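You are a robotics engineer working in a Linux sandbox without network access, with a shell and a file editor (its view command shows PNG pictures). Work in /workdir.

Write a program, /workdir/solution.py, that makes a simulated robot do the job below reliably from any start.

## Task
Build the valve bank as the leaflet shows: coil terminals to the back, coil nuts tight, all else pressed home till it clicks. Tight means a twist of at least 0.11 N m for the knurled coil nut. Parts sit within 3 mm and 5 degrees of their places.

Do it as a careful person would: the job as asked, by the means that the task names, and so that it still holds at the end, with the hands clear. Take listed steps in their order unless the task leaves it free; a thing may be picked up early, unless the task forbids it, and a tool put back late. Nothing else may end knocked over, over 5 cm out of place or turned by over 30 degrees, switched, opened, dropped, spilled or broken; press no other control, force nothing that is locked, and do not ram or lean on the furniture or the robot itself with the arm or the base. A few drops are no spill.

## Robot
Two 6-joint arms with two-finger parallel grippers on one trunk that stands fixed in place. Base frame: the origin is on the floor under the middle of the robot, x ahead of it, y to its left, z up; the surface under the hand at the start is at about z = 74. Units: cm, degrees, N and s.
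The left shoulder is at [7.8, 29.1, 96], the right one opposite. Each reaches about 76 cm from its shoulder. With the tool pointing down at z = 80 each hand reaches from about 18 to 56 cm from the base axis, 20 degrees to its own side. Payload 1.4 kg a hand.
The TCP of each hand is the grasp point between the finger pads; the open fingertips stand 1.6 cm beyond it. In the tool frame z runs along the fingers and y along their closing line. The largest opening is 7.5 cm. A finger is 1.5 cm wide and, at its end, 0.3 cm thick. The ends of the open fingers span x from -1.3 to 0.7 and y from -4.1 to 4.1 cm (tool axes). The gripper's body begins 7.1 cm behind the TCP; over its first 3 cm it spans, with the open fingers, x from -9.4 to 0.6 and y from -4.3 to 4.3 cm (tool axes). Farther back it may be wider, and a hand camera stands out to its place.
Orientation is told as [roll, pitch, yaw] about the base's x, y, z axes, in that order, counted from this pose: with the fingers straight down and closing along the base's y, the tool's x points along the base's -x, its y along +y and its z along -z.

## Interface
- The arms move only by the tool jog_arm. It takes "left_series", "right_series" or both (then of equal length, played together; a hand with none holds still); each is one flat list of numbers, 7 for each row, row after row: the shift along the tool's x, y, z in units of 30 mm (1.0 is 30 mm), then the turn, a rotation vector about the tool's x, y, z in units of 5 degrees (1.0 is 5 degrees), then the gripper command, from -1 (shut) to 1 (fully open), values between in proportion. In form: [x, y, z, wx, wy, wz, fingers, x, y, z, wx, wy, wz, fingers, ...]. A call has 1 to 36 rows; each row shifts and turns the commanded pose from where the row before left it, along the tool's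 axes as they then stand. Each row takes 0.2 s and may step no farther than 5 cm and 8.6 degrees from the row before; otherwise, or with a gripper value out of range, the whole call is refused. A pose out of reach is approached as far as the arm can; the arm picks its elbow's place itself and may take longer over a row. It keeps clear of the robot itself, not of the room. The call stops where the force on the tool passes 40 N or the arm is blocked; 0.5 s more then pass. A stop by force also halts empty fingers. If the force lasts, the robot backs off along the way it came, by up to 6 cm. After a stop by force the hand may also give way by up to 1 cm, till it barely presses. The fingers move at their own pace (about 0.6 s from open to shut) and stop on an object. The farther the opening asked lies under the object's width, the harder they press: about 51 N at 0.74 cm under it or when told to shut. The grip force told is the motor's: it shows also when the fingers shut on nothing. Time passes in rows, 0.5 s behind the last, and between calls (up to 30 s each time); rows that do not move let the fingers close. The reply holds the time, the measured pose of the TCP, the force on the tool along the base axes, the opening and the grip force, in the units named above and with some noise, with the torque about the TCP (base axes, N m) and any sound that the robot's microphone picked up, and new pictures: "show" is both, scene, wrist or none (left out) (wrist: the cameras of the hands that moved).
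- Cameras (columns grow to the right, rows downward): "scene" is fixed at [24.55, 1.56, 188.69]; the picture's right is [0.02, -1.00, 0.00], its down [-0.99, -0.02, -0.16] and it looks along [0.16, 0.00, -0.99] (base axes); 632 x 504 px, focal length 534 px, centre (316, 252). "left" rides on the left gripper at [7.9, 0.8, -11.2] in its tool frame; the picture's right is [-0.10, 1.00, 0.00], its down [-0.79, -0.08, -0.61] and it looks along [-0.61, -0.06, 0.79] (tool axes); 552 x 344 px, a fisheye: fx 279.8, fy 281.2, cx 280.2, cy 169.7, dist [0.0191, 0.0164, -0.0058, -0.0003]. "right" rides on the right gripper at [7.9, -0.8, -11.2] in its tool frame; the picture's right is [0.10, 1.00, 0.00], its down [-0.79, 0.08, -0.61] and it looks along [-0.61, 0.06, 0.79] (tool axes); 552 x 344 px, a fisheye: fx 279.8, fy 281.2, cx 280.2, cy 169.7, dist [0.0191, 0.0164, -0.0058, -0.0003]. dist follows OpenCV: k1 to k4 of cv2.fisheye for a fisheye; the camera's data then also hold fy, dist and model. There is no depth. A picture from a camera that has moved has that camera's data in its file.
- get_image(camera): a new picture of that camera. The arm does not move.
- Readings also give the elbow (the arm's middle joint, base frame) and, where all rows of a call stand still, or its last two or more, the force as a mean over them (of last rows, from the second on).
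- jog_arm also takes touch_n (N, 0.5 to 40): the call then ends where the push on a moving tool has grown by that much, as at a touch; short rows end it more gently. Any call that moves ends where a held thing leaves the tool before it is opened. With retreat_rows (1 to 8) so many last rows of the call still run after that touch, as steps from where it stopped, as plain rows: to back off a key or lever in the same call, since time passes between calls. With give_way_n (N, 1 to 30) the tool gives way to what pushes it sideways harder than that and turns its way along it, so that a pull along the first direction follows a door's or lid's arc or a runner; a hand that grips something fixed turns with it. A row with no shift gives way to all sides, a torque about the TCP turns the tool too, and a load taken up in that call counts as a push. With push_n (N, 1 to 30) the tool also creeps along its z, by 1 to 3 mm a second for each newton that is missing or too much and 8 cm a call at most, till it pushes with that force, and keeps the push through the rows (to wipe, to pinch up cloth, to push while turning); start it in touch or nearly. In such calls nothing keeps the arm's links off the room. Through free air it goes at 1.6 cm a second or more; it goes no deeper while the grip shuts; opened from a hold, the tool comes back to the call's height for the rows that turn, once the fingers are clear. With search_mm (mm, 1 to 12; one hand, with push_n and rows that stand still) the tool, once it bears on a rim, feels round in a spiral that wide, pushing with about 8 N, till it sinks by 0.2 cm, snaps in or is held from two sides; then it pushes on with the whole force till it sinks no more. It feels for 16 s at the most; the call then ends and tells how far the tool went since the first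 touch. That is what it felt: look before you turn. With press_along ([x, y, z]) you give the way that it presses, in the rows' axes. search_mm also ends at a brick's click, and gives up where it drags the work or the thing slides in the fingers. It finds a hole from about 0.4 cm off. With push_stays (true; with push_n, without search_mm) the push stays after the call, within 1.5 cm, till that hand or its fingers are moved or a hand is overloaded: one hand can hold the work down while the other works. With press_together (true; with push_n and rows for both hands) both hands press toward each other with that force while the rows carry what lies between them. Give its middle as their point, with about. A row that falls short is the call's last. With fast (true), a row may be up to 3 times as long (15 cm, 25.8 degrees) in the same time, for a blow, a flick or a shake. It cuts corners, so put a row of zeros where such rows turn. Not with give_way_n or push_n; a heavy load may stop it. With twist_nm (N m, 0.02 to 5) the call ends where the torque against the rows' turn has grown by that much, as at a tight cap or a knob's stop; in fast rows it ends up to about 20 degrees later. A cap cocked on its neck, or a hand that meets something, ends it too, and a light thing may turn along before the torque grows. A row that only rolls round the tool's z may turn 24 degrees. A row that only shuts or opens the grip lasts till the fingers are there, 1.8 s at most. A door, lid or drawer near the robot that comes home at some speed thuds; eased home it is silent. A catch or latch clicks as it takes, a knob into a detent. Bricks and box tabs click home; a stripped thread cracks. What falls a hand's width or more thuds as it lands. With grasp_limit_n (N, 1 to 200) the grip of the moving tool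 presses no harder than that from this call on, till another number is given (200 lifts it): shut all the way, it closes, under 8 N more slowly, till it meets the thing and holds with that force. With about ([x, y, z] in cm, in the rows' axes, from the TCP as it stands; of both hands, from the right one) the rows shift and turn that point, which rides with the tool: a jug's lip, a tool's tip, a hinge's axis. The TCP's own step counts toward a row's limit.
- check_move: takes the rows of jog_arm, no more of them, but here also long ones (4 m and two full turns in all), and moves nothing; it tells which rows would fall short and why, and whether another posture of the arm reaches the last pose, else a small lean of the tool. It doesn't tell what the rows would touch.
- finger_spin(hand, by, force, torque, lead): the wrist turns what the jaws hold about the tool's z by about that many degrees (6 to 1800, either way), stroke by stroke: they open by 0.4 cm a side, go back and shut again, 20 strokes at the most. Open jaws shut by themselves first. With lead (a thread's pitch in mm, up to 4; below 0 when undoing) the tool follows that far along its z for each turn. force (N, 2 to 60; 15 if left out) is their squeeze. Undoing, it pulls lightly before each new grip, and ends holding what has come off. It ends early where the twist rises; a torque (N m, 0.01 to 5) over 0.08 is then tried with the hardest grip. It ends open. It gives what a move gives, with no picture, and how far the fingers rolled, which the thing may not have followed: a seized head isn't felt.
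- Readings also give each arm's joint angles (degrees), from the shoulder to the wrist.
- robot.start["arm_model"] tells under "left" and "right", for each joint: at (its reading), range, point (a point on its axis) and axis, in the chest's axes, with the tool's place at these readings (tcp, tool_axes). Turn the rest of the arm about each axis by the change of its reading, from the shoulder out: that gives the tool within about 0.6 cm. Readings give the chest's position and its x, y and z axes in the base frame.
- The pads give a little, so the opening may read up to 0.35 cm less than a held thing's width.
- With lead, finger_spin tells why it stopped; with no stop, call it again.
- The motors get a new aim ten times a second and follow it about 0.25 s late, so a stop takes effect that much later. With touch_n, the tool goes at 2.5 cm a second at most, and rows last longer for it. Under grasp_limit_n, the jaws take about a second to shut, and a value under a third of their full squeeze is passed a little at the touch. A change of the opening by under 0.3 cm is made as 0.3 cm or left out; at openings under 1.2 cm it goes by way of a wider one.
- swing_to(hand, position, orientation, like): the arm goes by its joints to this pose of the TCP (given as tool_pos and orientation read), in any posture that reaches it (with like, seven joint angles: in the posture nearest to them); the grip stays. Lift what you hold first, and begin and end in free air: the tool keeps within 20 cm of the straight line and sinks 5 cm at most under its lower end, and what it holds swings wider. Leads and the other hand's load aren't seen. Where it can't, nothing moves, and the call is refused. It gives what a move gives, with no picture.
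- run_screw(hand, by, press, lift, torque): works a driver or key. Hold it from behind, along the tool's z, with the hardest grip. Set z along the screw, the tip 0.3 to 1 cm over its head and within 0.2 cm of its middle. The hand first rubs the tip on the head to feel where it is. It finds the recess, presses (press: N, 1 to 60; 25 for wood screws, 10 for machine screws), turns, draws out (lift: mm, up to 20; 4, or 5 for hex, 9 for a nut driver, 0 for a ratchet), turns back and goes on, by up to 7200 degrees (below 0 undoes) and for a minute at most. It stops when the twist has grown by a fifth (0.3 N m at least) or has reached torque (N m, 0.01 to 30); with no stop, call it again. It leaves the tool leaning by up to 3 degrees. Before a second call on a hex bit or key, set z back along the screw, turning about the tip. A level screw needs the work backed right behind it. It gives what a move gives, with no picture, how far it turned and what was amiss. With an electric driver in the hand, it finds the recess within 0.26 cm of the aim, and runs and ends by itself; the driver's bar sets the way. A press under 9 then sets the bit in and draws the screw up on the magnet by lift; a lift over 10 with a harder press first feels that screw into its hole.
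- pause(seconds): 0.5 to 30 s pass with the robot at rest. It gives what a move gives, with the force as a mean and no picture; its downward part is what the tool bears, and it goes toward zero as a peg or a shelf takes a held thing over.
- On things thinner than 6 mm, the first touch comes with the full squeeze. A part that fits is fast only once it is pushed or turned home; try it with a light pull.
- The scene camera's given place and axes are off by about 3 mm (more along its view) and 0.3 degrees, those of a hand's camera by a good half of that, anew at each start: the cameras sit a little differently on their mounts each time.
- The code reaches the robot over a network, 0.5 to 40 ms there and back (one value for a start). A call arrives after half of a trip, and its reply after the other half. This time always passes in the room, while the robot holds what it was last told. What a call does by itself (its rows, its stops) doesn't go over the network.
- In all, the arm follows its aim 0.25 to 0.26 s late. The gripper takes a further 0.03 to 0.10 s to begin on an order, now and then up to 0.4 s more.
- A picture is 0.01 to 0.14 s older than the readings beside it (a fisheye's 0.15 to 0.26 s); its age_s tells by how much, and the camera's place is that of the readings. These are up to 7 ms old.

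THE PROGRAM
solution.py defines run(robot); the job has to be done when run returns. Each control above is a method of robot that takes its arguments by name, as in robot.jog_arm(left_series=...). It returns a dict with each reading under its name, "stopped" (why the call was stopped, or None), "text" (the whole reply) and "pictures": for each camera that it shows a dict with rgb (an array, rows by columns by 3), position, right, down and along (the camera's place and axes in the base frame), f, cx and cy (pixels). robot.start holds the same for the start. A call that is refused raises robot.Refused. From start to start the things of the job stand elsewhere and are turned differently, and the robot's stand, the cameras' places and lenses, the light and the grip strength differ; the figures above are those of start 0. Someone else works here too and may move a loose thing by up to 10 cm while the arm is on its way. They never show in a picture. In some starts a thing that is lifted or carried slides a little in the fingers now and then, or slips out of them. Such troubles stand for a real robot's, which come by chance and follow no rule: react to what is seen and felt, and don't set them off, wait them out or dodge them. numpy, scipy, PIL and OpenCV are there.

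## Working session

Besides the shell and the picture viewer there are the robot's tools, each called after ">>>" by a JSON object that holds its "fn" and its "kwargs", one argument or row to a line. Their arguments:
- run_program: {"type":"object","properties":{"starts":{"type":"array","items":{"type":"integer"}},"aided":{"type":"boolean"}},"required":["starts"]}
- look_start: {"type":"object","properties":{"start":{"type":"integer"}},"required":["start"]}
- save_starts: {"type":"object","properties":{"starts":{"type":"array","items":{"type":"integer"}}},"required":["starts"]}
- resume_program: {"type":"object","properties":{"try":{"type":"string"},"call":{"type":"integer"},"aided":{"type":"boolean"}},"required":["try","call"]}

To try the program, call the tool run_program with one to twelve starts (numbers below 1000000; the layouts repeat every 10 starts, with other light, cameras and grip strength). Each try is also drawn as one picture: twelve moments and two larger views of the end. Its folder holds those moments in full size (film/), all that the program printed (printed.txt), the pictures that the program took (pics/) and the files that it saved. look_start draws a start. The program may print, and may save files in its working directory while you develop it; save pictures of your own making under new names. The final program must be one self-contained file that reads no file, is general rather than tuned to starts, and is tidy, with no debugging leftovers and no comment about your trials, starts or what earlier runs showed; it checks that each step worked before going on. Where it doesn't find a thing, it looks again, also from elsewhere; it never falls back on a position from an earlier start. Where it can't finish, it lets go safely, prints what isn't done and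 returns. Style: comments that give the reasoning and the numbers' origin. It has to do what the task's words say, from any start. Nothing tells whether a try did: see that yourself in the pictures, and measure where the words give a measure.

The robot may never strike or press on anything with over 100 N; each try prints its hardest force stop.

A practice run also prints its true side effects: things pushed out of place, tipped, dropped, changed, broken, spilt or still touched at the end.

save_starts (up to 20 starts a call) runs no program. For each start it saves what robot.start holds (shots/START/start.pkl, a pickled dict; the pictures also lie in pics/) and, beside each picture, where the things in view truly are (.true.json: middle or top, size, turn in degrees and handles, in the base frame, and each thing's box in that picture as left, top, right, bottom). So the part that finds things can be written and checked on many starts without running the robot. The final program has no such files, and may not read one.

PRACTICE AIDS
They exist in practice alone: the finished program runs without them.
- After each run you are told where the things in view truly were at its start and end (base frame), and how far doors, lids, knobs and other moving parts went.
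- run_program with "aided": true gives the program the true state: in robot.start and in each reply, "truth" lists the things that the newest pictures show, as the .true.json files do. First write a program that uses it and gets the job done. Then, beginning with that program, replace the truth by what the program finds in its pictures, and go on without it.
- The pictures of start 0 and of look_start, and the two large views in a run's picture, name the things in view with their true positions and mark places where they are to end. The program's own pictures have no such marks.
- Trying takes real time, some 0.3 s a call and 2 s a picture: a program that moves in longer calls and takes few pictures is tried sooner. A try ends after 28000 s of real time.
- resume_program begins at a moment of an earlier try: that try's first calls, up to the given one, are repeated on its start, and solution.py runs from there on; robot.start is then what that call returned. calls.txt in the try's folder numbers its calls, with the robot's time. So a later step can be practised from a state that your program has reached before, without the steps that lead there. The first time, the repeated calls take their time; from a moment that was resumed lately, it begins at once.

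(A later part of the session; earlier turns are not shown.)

```bash
cd /workdir && cat src/a_head.py src/b_shape.py
```

```text
"""Builds the valve bank of the leaflet with two soft arms and their hand cameras."""
import contextlib
import functools
import itertools

import cv2
import numpy as np
from scipy import fft, ndimage
from scipy.spatial import ConvexHull
from scipy.spatial.transform import Rotation

TABLE = 74.0                      # cm, the bench top (task sheet)
EX, EY, EZ = np.eye(3)


# ---------------------------------------------------------------- poses
# A pose is a 4 x 4 matrix in cm; angles are in degrees. Most helpers take stacks of them.

def turn(vector):
    vector = np.asarray(vector, float)
    flat = Rotation.from_rotvec(np.radians(vector.reshape(-1, 3))).as_matrix()
    return flat.reshape(vector.shape[:-1] + (3, 3))


def turn_of(matrix):
    return np.degrees(Rotation.from_matrix(matrix[..., :3, :3]).as_rotvec())


def pose(rotation=np.eye(3), place=(0, 0, 0)):
    rotation, place = np.asarray(rotation, float), np.asarray(place, float)
    out = np.zeros(np.broadcast_shapes(rotation.shape[:-2], place.shape[:-1]) + (4, 4))
    out[..., :3, :3], out[..., :3, 3], out[..., 3, 3] = rotation, place, 1
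    return out


def shift(*xyz):
    return pose(place=xyz[0] if len(xyz) == 1 else xyz)


def spin(axis, angle):
    return pose(turn(np.multiply.outer(angle, axis)))


def inverse(m):
    back = np.swapaxes(m[..., :3, :3], -1, -2)
    return pose(back, -(back @ m[..., :3, 3:])[..., 0])


def carry(m, points):
    """Points of a pose's own frame, in the outer frame."""
    points = np.asarray(points, float)
    return points @ np.swapaxes(m[..., :3, :3], -1, -2) + (m[..., None, :3, 3] if m.ndim > 2 else m[:3, 3])


def gap(a, b):
    """Shift and turn, in the outer axes, that lead from pose a to pose b."""
    return np.r_[b[:3, 3] - a[:3, 3], turn_of(b[:3, :3] @ a[:3, :3].T)]


def moved(m, step):
    """The pose after such a shift and turn."""
    return pose(turn(step[3:]) @ m[:3, :3], m[:3, 3] + step[:3])


def unit(v):
    return v / np.maximum(np.linalg.norm(v, axis=-1, keepdims=True), 1e-9)


def norm(v):
    return np.linalg.norm(v, axis=-1)


class Snag(Exception):
    """A step did not work out; the caller looks again and tries anew."""



# ---------------------------------------------------------------- shapes
# Typical RGB of each material beside the bench's, and how much its log brightness varies with light and gloss.
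PAINTS = {"bench": (149, 165, 177, 0.2), "black": (52, 53, 54, 0.42), "hole": (28, 28, 28, 0.65),
          "grey": (92, 93, 94, 0.3), "white": (220, 219, 215, 0.25), "cream": (188, 185, 176, 0.33),
          "steel": (150, 151, 152, 0.48), "brass": (132, 111, 58, 0.42), "blue": (60, 95, 162, 0.28),
          "green": (68, 148, 93, 0.28), "yellow": (228, 186, 66, 0.24), "orange": (220, 122, 76, 0.26),
          "red": (160, 55, 52, 0.28), "paper": (172, 171, 168, 0.15)}
PAINT = {name: k for k, name in enumerate(PAINTS)}
COLOUR = np.log(np.array([p[:3] for p in PAINTS.values()], np.float32) + 25)
SIDES = [(0, 1, 2), (4, 6, 5), (0, 4, 1), (2, 3, 6), (0, 2, 4), (1, 5, 3)]
RIMS = np.array([(a, a | bit) for a in range(8) for bit in (1, 2, 4) if not a & bit])


def wedge(paint, *levels):
    """A six-sided block between two rectangles, each given as (x range, y range, z)."""
    return paint, np.array([(x, y, z) for xs, ys, z in levels for y in sorted(ys) for x in sorted(xs)], float)


def box(paint, xs, ys, zs):
    return wedge(paint, (xs, ys, zs[0]), (xs, ys, zs[1]))


def peg(paint, radius, zs, x=0.0, y=0.0):
    return paint, np.array([x, y, radius, *zs], float)


def both(half):
    return -half, half


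class Solid:
    """A rigid shape of blocks and upright cylinders."""

    def __init__(self, *pieces):
        blocks, pegs = [[p for p in pieces if p[1].ndim == n] for n in (2, 1)]
        self.paints = np.array([PAINT[p[0]] for p in blocks + pegs])
        self.corners = np.array([p[1] for p in blocks]).reshape(-1, 8, 3)
        self.pegs = np.array([p[1] for p in pegs]).reshape(-1, 5)
        a, b, c = np.moveaxis(self.corners[:, SIDES], 2, 0)
        self.normals = unit(np.cross(c - a, b - a)).reshape(-1, 3)
        self.offsets = (self.normals * a.reshape(-1, 3)).sum(axis=1)
        self.points = np.vstack([self.outline(np.array([99.0, 0, 0]), 0.25)[0], self.corners.reshape(-1, 3)])
        self.middle = (self.points.min(axis=0) + self.points.max(axis=0)) / 2
        self.radius = norm(self.points - self.middle).max() + 0.05

    def cast(self, eyes, rays):
        """Distance to each ray's first hit (inf for none), the paint there and a number for the face."""
        eyes, rays = np.atleast_2d(eyes), np.where(np.abs(rays) < 1e-7, 1e-7, rays)
        rate = (rays @ self.normals.T).reshape(len(rays), -1, 6) + 1e-12
        reach = (self.offsets - eyes @ self.normals.T).reshape(len(eyes), -1, 6) / rate
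        entry = np.where(rate < 0, reach, -np.inf)
        near, face, far = entry.max(axis=2), entry.argmax(axis=2), np.where(rate > 0, reach, np.inf).min(axis=2)
        off, flat = eyes[:, None, :2] - self.pegs[:, :2], (rays[:, :2] ** 2).sum(axis=1)[:, None]
        along = off[..., 0] * rays[:, :1] + off[..., 1] * rays[:, 1:2]
        square = along ** 2 - flat * ((off ** 2).sum(axis=2) - self.pegs[:, 2] ** 2)
        root = np.sqrt(np.maximum(square, 0))
        low, high = [(self.pegs[:, k] - eyes[:, 2:]) / rays[:, 2:] for k in (3, 4)]
        mantle, lid = np.where(square > 0, (-along - root) / flat, np.inf), np.minimum(low, high)
        near, face = np.hstack([near, np.maximum(mantle, lid)]), np.hstack([face, mantle > lid])
        far = np.hstack([far, np.minimum((root - along) / flat, np.maximum(low, high))])
        near[(near > far) | (near < 0)] = np.inf
        piece, ray = near.argmin(axis=1), np.arange(len(rays))
        return near[ray, piece], self.paints[piece], face[ray, piece]

    def outline(self, eye, step):
        """Points and directions along all edges, and along the cylinders' contours as seen from the eye."""
        ends, points, ways = [self.corners[:, RIMS].reshape(-1, 2, 3)], [], []
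        for x, y, radius, low, high in self.pegs:
            angle = np.linspace(0, 2 * np.pi, max(8, int(2 * np.pi * radius / step)), endpoint=False) + 0.1
            ring = np.column_stack([np.cos(angle), np.sin(angle), 0 * angle])
            for z in (low, high) if high - low > 0.05 else (high,):
                points.append(ring * radius + [x, y, z])
                ways.append(np.cross(EZ, ring))
            spread = np.arccos(radius / max(np.hypot(eye[0] - x, eye[1] - y), radius))
            angles = np.arctan2(eye[1] - y, eye[0] - x) + np.array([spread, -spread])
            ends.append([[(x + radius * np.cos(a), y + radius * np.sin(a), z) for z in (low, high)] for a in angles])
        ends = np.vstack(ends)
        span = ends[:, 1] - ends[:, 0]
        counts = np.where(norm(span) < 0.12, 0, np.maximum(norm(span) // step, 1)).astype(int)
        line = np.repeat(np.arange(len(ends)), counts)
        share = (np.arange(len(line)) - (np.cumsum(counts) - counts)[line] + 0.5) / counts[line]
        return np.vstack(points + [ends[line, 0] + span[line] * share[:, None]]), np.vstack(ways + [unit(span[line])])


def trace(things, eye, rays):
    """As Solid.cast, for a list of (solid, pose) and rays from one eye; the bench lies behind it all."""
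    best, paints, faces = np.full(len(rays), np.inf), np.zeros(len(rays), int), np.full(len(rays), -1)
    for solid, place in things:
        to = carry(place, solid.middle) - eye
        close = np.flatnonzero(to @ to - (rays @ to) ** 2 < solid.radius ** 2)
        for some in np.array_split(close, len(close) // 4000 + 1) if len(close) else []:
            far, paint, face = solid.cast(carry(inverse(place), eye), rays[some] @ place[:3, :3])
            wins = far < best[some]
            best[some[wins]], paints[some[wins]], faces[some[wins]] = far[wins], paint[wins], face[wins]
    return best, paints, faces


# All sizes were measured by fitting these shapes to close-up pictures. Each frame is that of the finished
# bank: x to the back, y to the left, z up from the thing's underside.
DECK, PIN = 3.6, 0.8                                         # the manifold's top and its pins
END_PORTS = [(2.41, -14.78), (-2.35, -14.78), (2.04, 14.98), (-2.72, 14.98)]      # right and left, back and front
BODY, TUBE, TIP, FRONT_PORT = 2.8, 2.4, 6.0, -2.7            # a valve's top, its tube's place and tip, its port
COIL, NUT = 2.6, 1.2                                         # heights
COLOURS = ["blue", "green", "yellow", "orange", "black"]     # the stations from the left, as the leaflet shows
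STATIONS = [9.6, 4.8, 0.0, -4.8, -9.6]


def manifold_shape():
    pieces = [box("white", both(4.54), both(12.32), (0.6, DECK)), box("black", both(5.01), both(19.93), (0.1, 0.6))]
    for side in (1, -1):
        pieces.append(box("grey", both(4.73), (side * 12.32, side * 17.54), (0.6, DECK + 0.02)))
        pieces += [peg("steel", 0.5, (0.6, 0.75), x, side * 18.8) for x in both(3.8)]
    for port in END_PORTS:
        pieces += [peg("brass", 0.82, (DECK, DECK + 0.03), *port), peg("hole", 0.5, (DECK, DECK + 0.035), *port)]
    for paint, y in zip(COLOURS, STATIONS):
        pieces += [peg("black", 0.34, (DECK, DECK + 0.01), x - 0.05, y) for x in (-1, 0, 1)]
        pieces += [peg("steel", 0.4, (DECK, DECK + PIN), -2.34, y), peg("steel", 0.25, (DECK, DECK + 0.66), 2.05, y),
                   box(paint, (-4.55, -3.95), (y - 1.4, y + 1.4), (DECK - 2.21, DECK + 0.01))]
    return Solid(*pieces)


def valve_shape(paint):
    ports = [peg(ring, radius, (BODY, BODY + rise), x) for x in (FRONT_PORT, -0.8)
             for ring, radius, rise in (("white", 0.67, 0.01), ("hole", 0.39, 0.02))]
    return Solid(box("black", both(3.8), both(1.1), (0, 0.9)), box(paint, both(3.8), both(1.1), (0.9, BODY)),
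                 box(paint, (0.47, 1.0), both(1.08), (BODY, 3.1)), peg("steel", 0.39, (BODY, 5.3), TUBE),
                 peg("steel", 0.36, (5.3, TIP), TUBE), *ports)


def turned_shape(*steps):
    """A stack of cylinders, each given as paint, radius and the height of its top."""
    return Solid(*[peg(paint, radius, (low, high)) for (paint, radius, high), low in zip(steps, [0] + [s[2] for s in steps])])


def finger_shape(width):
    """The two wedge fingers at an opening, in the tool's frame."""
    # Place along z, the far edge's x, and the thickness; the camera's side is flat, at x = 0.63.
    levels = [(-6.3, -6.0, 2.4), (-5.11, -4.87, 2.3), (-1.1, -2.52, 0.67), (1.46, -0.63, 0.245)]
    return Solid(*[wedge("black", *[((x, 0.63), (side * width / 2, side * (width / 2 + thick)), z) for z, x, thick in pair])
                   for side in (1, -1) for pair in zip(levels, levels[1:])])


RAIL = Solid(box("black", (-9.4, 1.2), both(5.0), (-12.0, -6.3)))


class Kind:
    """A kind of thing: its shape, its most telling paint, and its poses at rest with its middle over the origin.

    downs are the ways, in its own frame, that may point down; the first few (usual) are the common ones.
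    """

    def __init__(self, name, paint, solid, downs=(-EZ,), usual=1, round_=False):
        self.name, self.paint, self.solid, self.usual, self.round = name, paint, solid, usual, round_
        self.downs, self.rests, self.bulk = unit(np.array(downs, float)), [], ConvexHull(solid.points).volume
        for down in self.downs:
            axis = np.cross(EZ, down) if abs(down[2]) < 0.999 else EX
            rest = spin(unit(axis), np.degrees(np.arccos(-down[2])))
            middle, low = carry(rest, solid.middle), carry(rest, solid.points)[:, 2].min()
            self.rests.append(shift(-middle[0], -middle[1], -low) @ rest)


PLATFORM = Kind("platform", "black", Solid(box("black", (-9.0, 16.3), both(44.0), (TABLE, 85.5))))     # the robot's own
MANIFOLD = Kind("manifold", "white", manifold_shape())
RACK = Kind("rack", "white", Solid(box("white", both(4.35), both(7.5), (0, 2.0)),
                                   *[peg("grey", 0.4, (2.0, 2.01), x, y) for x in both(2.68) for y in (-5.25, 0, 5.25)]))
LEAFLET = Kind("leaflet", "paper", Solid(wedge("paper", ((0, 0.4), both(20.8), 0), ((15.0, 15.4), both(20.8), 26.2))))
VALVES = [Kind(c + " valve", c, valve_shape(c), [-EZ, EY, -EY, EX, -EX, (-3.2, 0, 5.85)], 3) for c in COLOURS[:4]]
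PLATE = Kind("plate", "black", Solid(box("black", both(3.8), both(1.1), (0, 1.78)),
                                     box("white", (-3.45, -2.62), both(0.81), (1.78, 1.79))), [-EZ, EY, -EY, EZ, EX, -EX])
COIL_KIND = Kind("coil", "black", Solid(box("black", both(1.3), both(1.07), (0.03, 2.55)), peg("hole", 0.47, (2.55, 2.56)),
                                        peg("hole", 0.47, (0.02, 0.03)), box("white", (1.3, 2.08), both(0.76), (0.8, 2.54)),
                                        *[box("brass", (2.08, 2.68), (y - 0.05, y + 0.05), (1.35, 1.87)) for y in both(0.4)]),
                 [-EZ, EY, -EY, EZ, -EX])
NUT_KIND = Kind("nut", "hole", Solid(peg("steel", 1.0, (0, NUT)), peg("hole", 0.41, (-0.01, NUT + 0.01))), [-EZ, EX], round_=True)
STOPPER = Kind("stopper", "red", turned_shape(("steel", 0.25, 1.02), ("red", 0.635, 2.8)), [EX, EZ], round_=True)
SILENCER = Kind("silencer", "cream", turned_shape(("steel", 0.39, 1.4), ("blue", 0.88, 1.9), ("cream", 0.88, 4.96)),
                [EX, EZ], round_=True)
NIPPLE = Kind("nipple", "brass", turned_shape(("steel", 0.39, 1.4), ("brass", 0.87, 3.2), ("brass", 0.52, 3.85),
                                              ("brass", 0.36, 4.28), ("brass", 0.48, 5.02)), [EX], round_=True)
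GAUGE = Kind("gauge", "white", turned_shape(("steel", 0.39, 1.25), ("brass", 0.65, 2.25), ("black", 1.95, 4.17), ("white", 1.78, 4.18)),
             [-EZ, (2.25, 0, -1.56), EX, EZ], 2, round_=True)
```

>>> {"fn": "run_program", "kwargs": {
  "starts": [2,3,8,7],
  "aided": true
}}

```text
start 2: the program crashed; ended at 104 s after 30 calls; force stops 0; side effects: none; picture: runs/021_start2/film.png
truly, at the start (base frame, cm): plug-on coil middle [61.8, 33.8, 75.3], turned -115.0 degrees; plug-on coil middle [49.8, 21.0, 75.3], turned -103.0 degrees; plug-on coil middle [55.8, 22.7, 75.3], turned -123.0 degrees; plug-on coil middle [62.6, 12.0, 75.3], turned -96.0 degrees; blue bank valve middle [42.7, 27.9, 77.0], turned -103.0 degrees; green bank valve middle [43.3, 36.5, 75.1], turned -28.0 degrees; yellow bank valve middle [32.4, 14.9, 75.1], turned -135.0 degrees; orange bank valve middle [68.2, 25.3, 75.1], turned -15.0 degrees; knurled coil nut middle [30.7, -38.7, 74.6], turned -94.0 degrees; knurled coil nut middle [57.0, -12.5, 74.6], turned 35.0 degrees; knurled coil nut middle [48.6, -52.8, 74.6], turned -153.0 degrees; knurled coil nut middle [36.7, -27.1, 74.6], turned -111.0 degrees; blanking plate middle [52.5, 46.4, 74.9], turned 150.0 degrees; port stopper middle [62.4, -41.4, 74.6], turned 57.0 degrees; port stopper middle [58.9, -26.3, 74.6], turned -145.0 degrees; push-in gauge middle [56.5, -27.5, 75.5], turned 102.0 degrees
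truly, at the end (base frame, cm): plug-on coil middle [61.8, 33.8, 75.3], turned -115.0 degrees; plug-on coil middle [49.8, 21.0, 75.3], turned -103.0 degrees; plug-on coil middle [55.8, 22.7, 75.3], turned -123.0 degrees; plug-on coil middle [62.6, 12.0, 75.3], turned -96.0 degrees; blue bank valve middle [42.7, 27.9, 77.0], turned -103.0 degrees; green bank valve middle [43.3, 36.5, 75.1], turned -28.0 degrees; yellow bank valve middle [32.4, 14.9, 75.1], turned -135.0 degrees; orange bank valve middle [68.2, 25.3, 75.1], turned -15.0 degrees; knurled coil nut middle [30.7, -38.7, 74.6], turned -94.0 degrees; knurled coil nut middle [57.0, -12.5, 74.6], turned 35.0 degrees; knurled coil nut middle [48.6, -52.8, 74.6], turned -153.0 degrees; knurled coil nut middle [36.7, -27.1, 74.6], turned -111.0 degrees; blanking plate middle [52.5, 46.4, 74.9], turned 150.0 degrees; port stopper middle [62.4, -41.4, 74.6], turned 57.0 degrees; port stopper middle [58.9, -26.3, 74.6], turned -145.0 degrees; push-in gauge middle [56.5, -27.5, 75.5], turned 102.0 degrees
clearing the way: out of reach
Traceback (most recent call last):
  File "solution.py", line 2010, in run
    job.build()
    ~~~~~~~~~^^
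  File "solution.py", line 1997, in build
    self.attempt("clearing the way", 3, self.bring_forward)
    ~~~~~~~~~~~~^^^^^^^^^^^^^^^^^^^^^^^^^^^^^^^^^^^^^^^^^^^
  File "solution.py", line 1987, in attempt
    action()
    ~~~~~~^^
  File "solution.py", line 1886, in bring_forward
    if not self.fetch(thing, self.step_for(thing.kind), aside=True):
           ~~~~~~~~~~^^^^^^^^^^^^^^^^^^^^^^^^^^^^^^^^^^^^^^^^^^^^^^
  File "solution.py", line 1848, in fetch
    choice = self.approach(plan, aside, limit)
  File "solution.py", line 1833, in approach
    if not hand.see_loose(picture, thing, 2.0):
           ~~~~~~~~~~~~~~^^^^^^^^^^^^^^^^^^^^^
  File "solution.py", line 1404, in see_loose
    starts = [found] * (match > 0.2) + starts
             ~~~~~~~~^~~~~~~~~~~~~~~
TypeError: can't multiply sequence by non-int of type 'numpy.bool'

start 3: the program crashed; ended at 68 s after 26 calls; force stops 0; side effects: none; picture: runs/021_start3/film.png
truly, at the start (base frame, cm): plug-on coil middle [43.8, 31.4, 75.3], turned -115.0 degrees; plug-on coil middle [48.0, 38.1, 75.3], turned -102.0 degrees; plug-on coil middle [62.0, 27.4, 75.3], turned -85.0 degrees; plug-on coil middle [58.2, 9.8, 75.3], turned -110.0 degrees; blue bank valve middle [46.3, 25.1, 77.0], turned -60.0 degrees; green bank valve middle [61.3, 51.4, 75.1], turned -179.0 degrees; yellow bank valve middle [33.3, -9.5, 75.1], turned 46.0 degrees; orange bank valve middle [30.5, 33.4, 75.1], turned -114.0 degrees; knurled coil nut middle [63.2, -10.5, 74.6], turned 164.0 degrees; knurled coil nut middle [36.0, -22.0, 74.6], turned 32.0 degrees; knurled coil nut middle [69.1, -34.2, 74.6], turned -28.0 degrees; knurled coil nut middle [46.8, -36.1, 74.6], turned 163.0 degrees; blanking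 plate middle [55.0, 36.1, 74.9], turned 151.0 degrees; port stopper middle [65.2, -19.1, 74.6], turned -42.0 degrees; port stopper middle [35.8, -36.3, 74.6], turned 145.0 degrees; push-in gauge middle [50.4, -49.3, 76.1], turned 176.0 degrees
truly, at the end (base frame, cm): plug-on coil middle [43.8, 31.4, 75.3], turned -115.0 degrees; plug-on coil middle [48.0, 38.1, 75.3], turned -102.0 degrees; plug-on coil middle [62.0, 27.4, 75.3], turned -85.0 degrees; plug-on coil middle [58.2, 9.8, 75.3], turned -110.0 degrees; blue bank valve middle [46.3, 25.1, 77.0], turned -60.0 degrees; green bank valve middle [61.3, 51.4, 75.1], turned -179.0 degrees; yellow bank valve middle [33.3, -9.5, 75.1], turned 46.0 degrees; orange bank valve middle [30.5, 33.4, 75.1], turned -114.0 degrees; knurled coil nut middle [63.2, -10.5, 74.6], turned 164.0 degrees; knurled coil nut middle [36.0, -22.0, 74.6], turned 32.0 degrees; knurled coil nut middle [69.1, -34.2, 74.6], turned -28.0 degrees; knurled coil nut middle [46.8, -36.1, 74.6], turned 163.0 degrees; blanking plate middle [55.0, 36.1, 74.9], turned 151.0 degrees; port stopper middle [65.2, -19.1, 74.6], turned -42.0 degrees; port stopper middle [35.8, -36.3, 74.6], turned 145.0 degrees; push-in gauge middle [50.4, -49.3, 76.1], turned 176.0 degrees
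Traceback (most recent call last):
  File "solution.py", line 2010, in run
    job.build()
    ~~~~~~~~~^^
  File "solution.py", line 1997, in build
    self.attempt("clearing the way", 3, self.bring_forward)
    ~~~~~~~~~~~~^^^^^^^^^^^^^^^^^^^^^^^^^^^^^^^^^^^^^^^^^^^
  File "solution.py", line 1987, in attempt
    action()
    ~~~~~~^^
  File "solution.py", line 1886, in bring_forward
    if not self.fetch(thing, self.step_for(thing.kind), aside=True):
           ~~~~~~~~~~^^^^^^^^^^^^^^^^^^^^^^^^^^^^^^^^^^^^^^^^^^^^^^
  File "solution.py", line 1848, in fetch
    choice = self.approach(plan, aside, limit)
  File "solution.py", line 1833, in approach
    if not hand.see_loose(picture, thing, 2.0):
           ~~~~~~~~~~~~~~^^^^^^^^^^^^^^^^^^^^^
  File "solution.py", line 1404, in see_loose
    starts = [found] * (match > 0.2) + starts
             ~~~~~~~~^~~~~~~~~~~~~~~
TypeError: can't multiply sequence by non-int of type 'numpy.bool'

start 8: the program crashed; ended at 78 s after 27 calls; force stops 0; side effects: none; picture: runs/021_start8/film.png
truly, at the start (base frame, cm): plug-on coil middle [44.2, 21.0, 75.3], turned 136.0 degrees; plug-on coil middle [49.8, 13.5, 75.3], turned 78.0 degrees; plug-on coil middle [61.6, 12.0, 75.3], turned -91.0 degrees; plug-on coil middle [57.8, 7.3, 75.3], turned -83.0 degrees; blue bank valve middle [64.1, 21.0, 75.1], turned -26.0 degrees; green bank valve middle [45.8, 34.8, 75.1], turned 166.0 degrees; yellow bank valve middle [30.7, -6.7, 75.1], turned -76.0 degrees; orange bank valve middle [29.0, 29.4, 75.1], turned -15.0 degrees; knurled coil nut middle [39.0, -17.9, 74.6], turned 80.0 degrees; knurled coil nut middle [39.6, -64.1, 74.6], turned 138.0 degrees; knurled coil nut middle [40.0, -28.2,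 74.6], turned -110.0 degrees; knurled coil nut middle [70.7, -55.9, 74.6], turned -69.0 degrees; blanking plate middle [68.9, 7.2, 74.9], turned 176.0 degrees; port stopper middle [55.1, -63.4, 74.6], turned -9.0 degrees; port stopper middle [63.6, -55.7, 74.6], turned -21.0 degrees; push-in gauge middle [58.3, -33.3, 76.1], turned 57.0 degrees
truly, at the end (base frame, cm): plug-on coil middle [44.2, 21.0, 75.3], turned 136.0 degrees; plug-on coil middle [49.8, 13.5, 75.3], turned 78.0 degrees; plug-on coil middle [61.6, 12.0, 75.3], turned -91.0 degrees; plug-on coil middle [57.8, 7.3, 75.3], turned -83.0 degrees; blue bank valve middle [64.1, 21.0, 75.1], turned -26.0 degrees; green bank valve middle [45.8, 34.8, 75.1], turned 166.0 degrees; yellow bank valve middle [30.7, -6.7, 75.1], turned -76.0 degrees; orange bank valve middle [29.0, 29.4, 75.1], turned -15.0 degrees; knurled coil nut middle [39.0, -17.9, 74.6], turned 80.0 degrees; knurled coil nut middle [39.6, -64.1, 74.6], turned 138.0 degrees; knurled coil nut middle [40.0, -28.2, 74.6], turned -110.0 degrees; knurled coil nut middle [70.7, -55.9, 74.6], turned -69.0 degrees; blanking plate middle [68.9, 7.2, 74.9], turned 176.0 degrees; port stopper middle [55.1, -63.4, 74.6], turned -9.0 degrees; port stopper middle [63.6, -55.7, 74.6], turned -21.0 degrees; push-in gauge middle [58.3, -33.3, 76.1], turned 57.0 degrees
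Traceback (most recent call last):
  File "solution.py", line 2010, in run
    job.build()
    ~~~~~~~~~^^
  File "solution.py", line 1997, in build
    self.attempt("clearing the way", 3, self.bring_forward)
    ~~~~~~~~~~~~^^^^^^^^^^^^^^^^^^^^^^^^^^^^^^^^^^^^^^^^^^^
  File "solution.py", line 1987, in attempt
    action()
    ~~~~~~^^
  File "solution.py", line 1887, in bring_forward
    self.make_way(thing)
    ~~~~~~~~~~~~~^^^^^^^
  File "solution.py", line 1913, in make_way
    if not self.drag(thing) and not self.fetch(thing, self.step_for(thing.kind), aside=True, limit=99):
           ~~~~~~~~~^^^^^^^
  File "solution.py", line 1901, in drag
    self.handiest(lambda hand: hand.drag_pose(thing, ways[k])).drag(thing, ways[k])
    ~~~~~~~~~~~~~~~~~~~~~~~~~~~~~~~~~~~~~~~~~~~~~~~~~~~~~~~~~~~~~~~^^^^^^^^^^^^^^^^
  File "solution.py", line 1521, in drag
    if not self.see_loose(self.look(), thing, reach):
           ~~~~~~~~~~~~~~^^^^^^^^^^^^^^^^^^^^^^^^^^^
  File "solution.py", line 1404, in see_loose
    starts = [found] * (match > 0.2) + starts
             ~~~~~~~~^~~~~~~~~~~~~~~
TypeError: can't multiply sequence by non-int of type 'numpy.bool'

start 7: the program crashed; ended at 72 s after 26 calls; force stops 0; side effects: none; picture: runs/021_start7/film.png
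truly, at the start (base frame, cm): plug-on coil middle [66.7, 18.8, 75.3], turned -96.0 degrees; plug-on coil middle [64.9, 12.3, 75.3], turned -94.0 degrees; plug-on coil middle [52.3, 15.1, 75.3], turned -108.0 degrees; plug-on coil middle [60.4, -5.4, 75.3], turned -53.0 degrees; blue bank valve middle [38.1, 9.2, 77.0], turned -67.0 degrees; green bank valve middle [45.8, 32.3, 75.1], turned 88.0 degrees; yellow bank valve middle [73.0, 10.4, 75.1], turned 22.0 degrees; orange bank valve middle [75.8, 24.8, 75.1], turned 165.0 degrees; knurled coil nut middle [44.9, -38.5, 74.6], turned 45.0 degrees; knurled coil nut middle [57.5, -36.1, 74.6], turned -45.0 degrees; knurled coil nut middle [33.0, -54.9, 74.6], turned 104.0 degrees; knurled coil nut middle [38.9, -38.7, 74.6], turned -142.0 degrees; blanking plate middle [61.5, -18.4, 74.9], turned -63.0 degrees; port stopper middle [64.2, -41.4, 74.6], turned -115.0 degrees; port stopper middle [69.4, -57.6, 74.6], turned -12.0 degrees; push-in gauge middle [41.6, -31.8, 76.1], turned -174.0 degrees
truly, at the end (base frame, cm): plug-on coil middle [66.7, 18.8, 75.3], turned -96.0 degrees; plug-on coil middle [64.9, 12.3, 75.3], turned -94.0 degrees; plug-on coil middle [52.3, 15.1, 75.3], turned -108.0 degrees; plug-on coil middle [60.4, -5.4, 75.3], turned -53.0 degrees; blue bank valve middle [38.1, 9.2, 77.0], turned -67.0 degrees; green bank valve middle [45.8, 32.3, 75.1], turned 88.0 degrees; yellow bank valve middle [73.0, 10.4, 75.1], turned 22.0 degrees; orange bank valve middle [75.8, 24.8, 75.1], turned 165.0 degrees; knurled coil nut middle [44.9, -38.5, 74.6], turned 45.0 degrees; knurled coil nut middle [57.5, -36.1, 74.6], turned -45.0 degrees; knurled coil nut middle [33.0, -54.9, 74.6], turned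 104.0 degrees; knurled coil nut middle [38.9, -38.7, 74.6], turned -142.0 degrees; blanking plate middle [61.5, -18.4, 74.9], turned -63.0 degrees; port stopper middle [64.2, -41.4, 74.6], turned -115.0 degrees; port stopper middle [69.4, -57.6, 74.6], turned -12.0 degrees; push-in gauge middle [41.6, -31.8, 76.1], turned -174.0 degrees
Traceback (most recent call last):
  File "solution.py", line 2010, in run
    job.build()
    ~~~~~~~~~^^
  File "solution.py", line 1997, in build
    self.attempt("clearing the way", 3, self.bring_forward)
    ~~~~~~~~~~~~^^^^^^^^^^^^^^^^^^^^^^^^^^^^^^^^^^^^^^^^^^^
  File "solution.py", line 1987, in attempt
    action()
    ~~~~~~^^
  File "solution.py", line 1886, in bring_forward
    if not self.fetch(thing, self.step_for(thing.kind), aside=True):
           ~~~~~~~~~~^^^^^^^^^^^^^^^^^^^^^^^^^^^^^^^^^^^^^^^^^^^^^^
  File "solution.py", line 1848, in fetch
    choice = self.approach(plan, aside, limit)
  File "solution.py", line 1833, in approach
    if not hand.see_loose(picture, thing, 2.0):
           ~~~~~~~~~~~~~~^^^^^^^^^^^^^^^^^^^^^
  File "solution.py", line 1404, in see_loose
    starts = [found] * (match > 0.2) + starts
             ~~~~~~~~^~~~~~~~~~~~~~~
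TypeError: can't multiply sequence by non-int of type 'numpy.bool'
```

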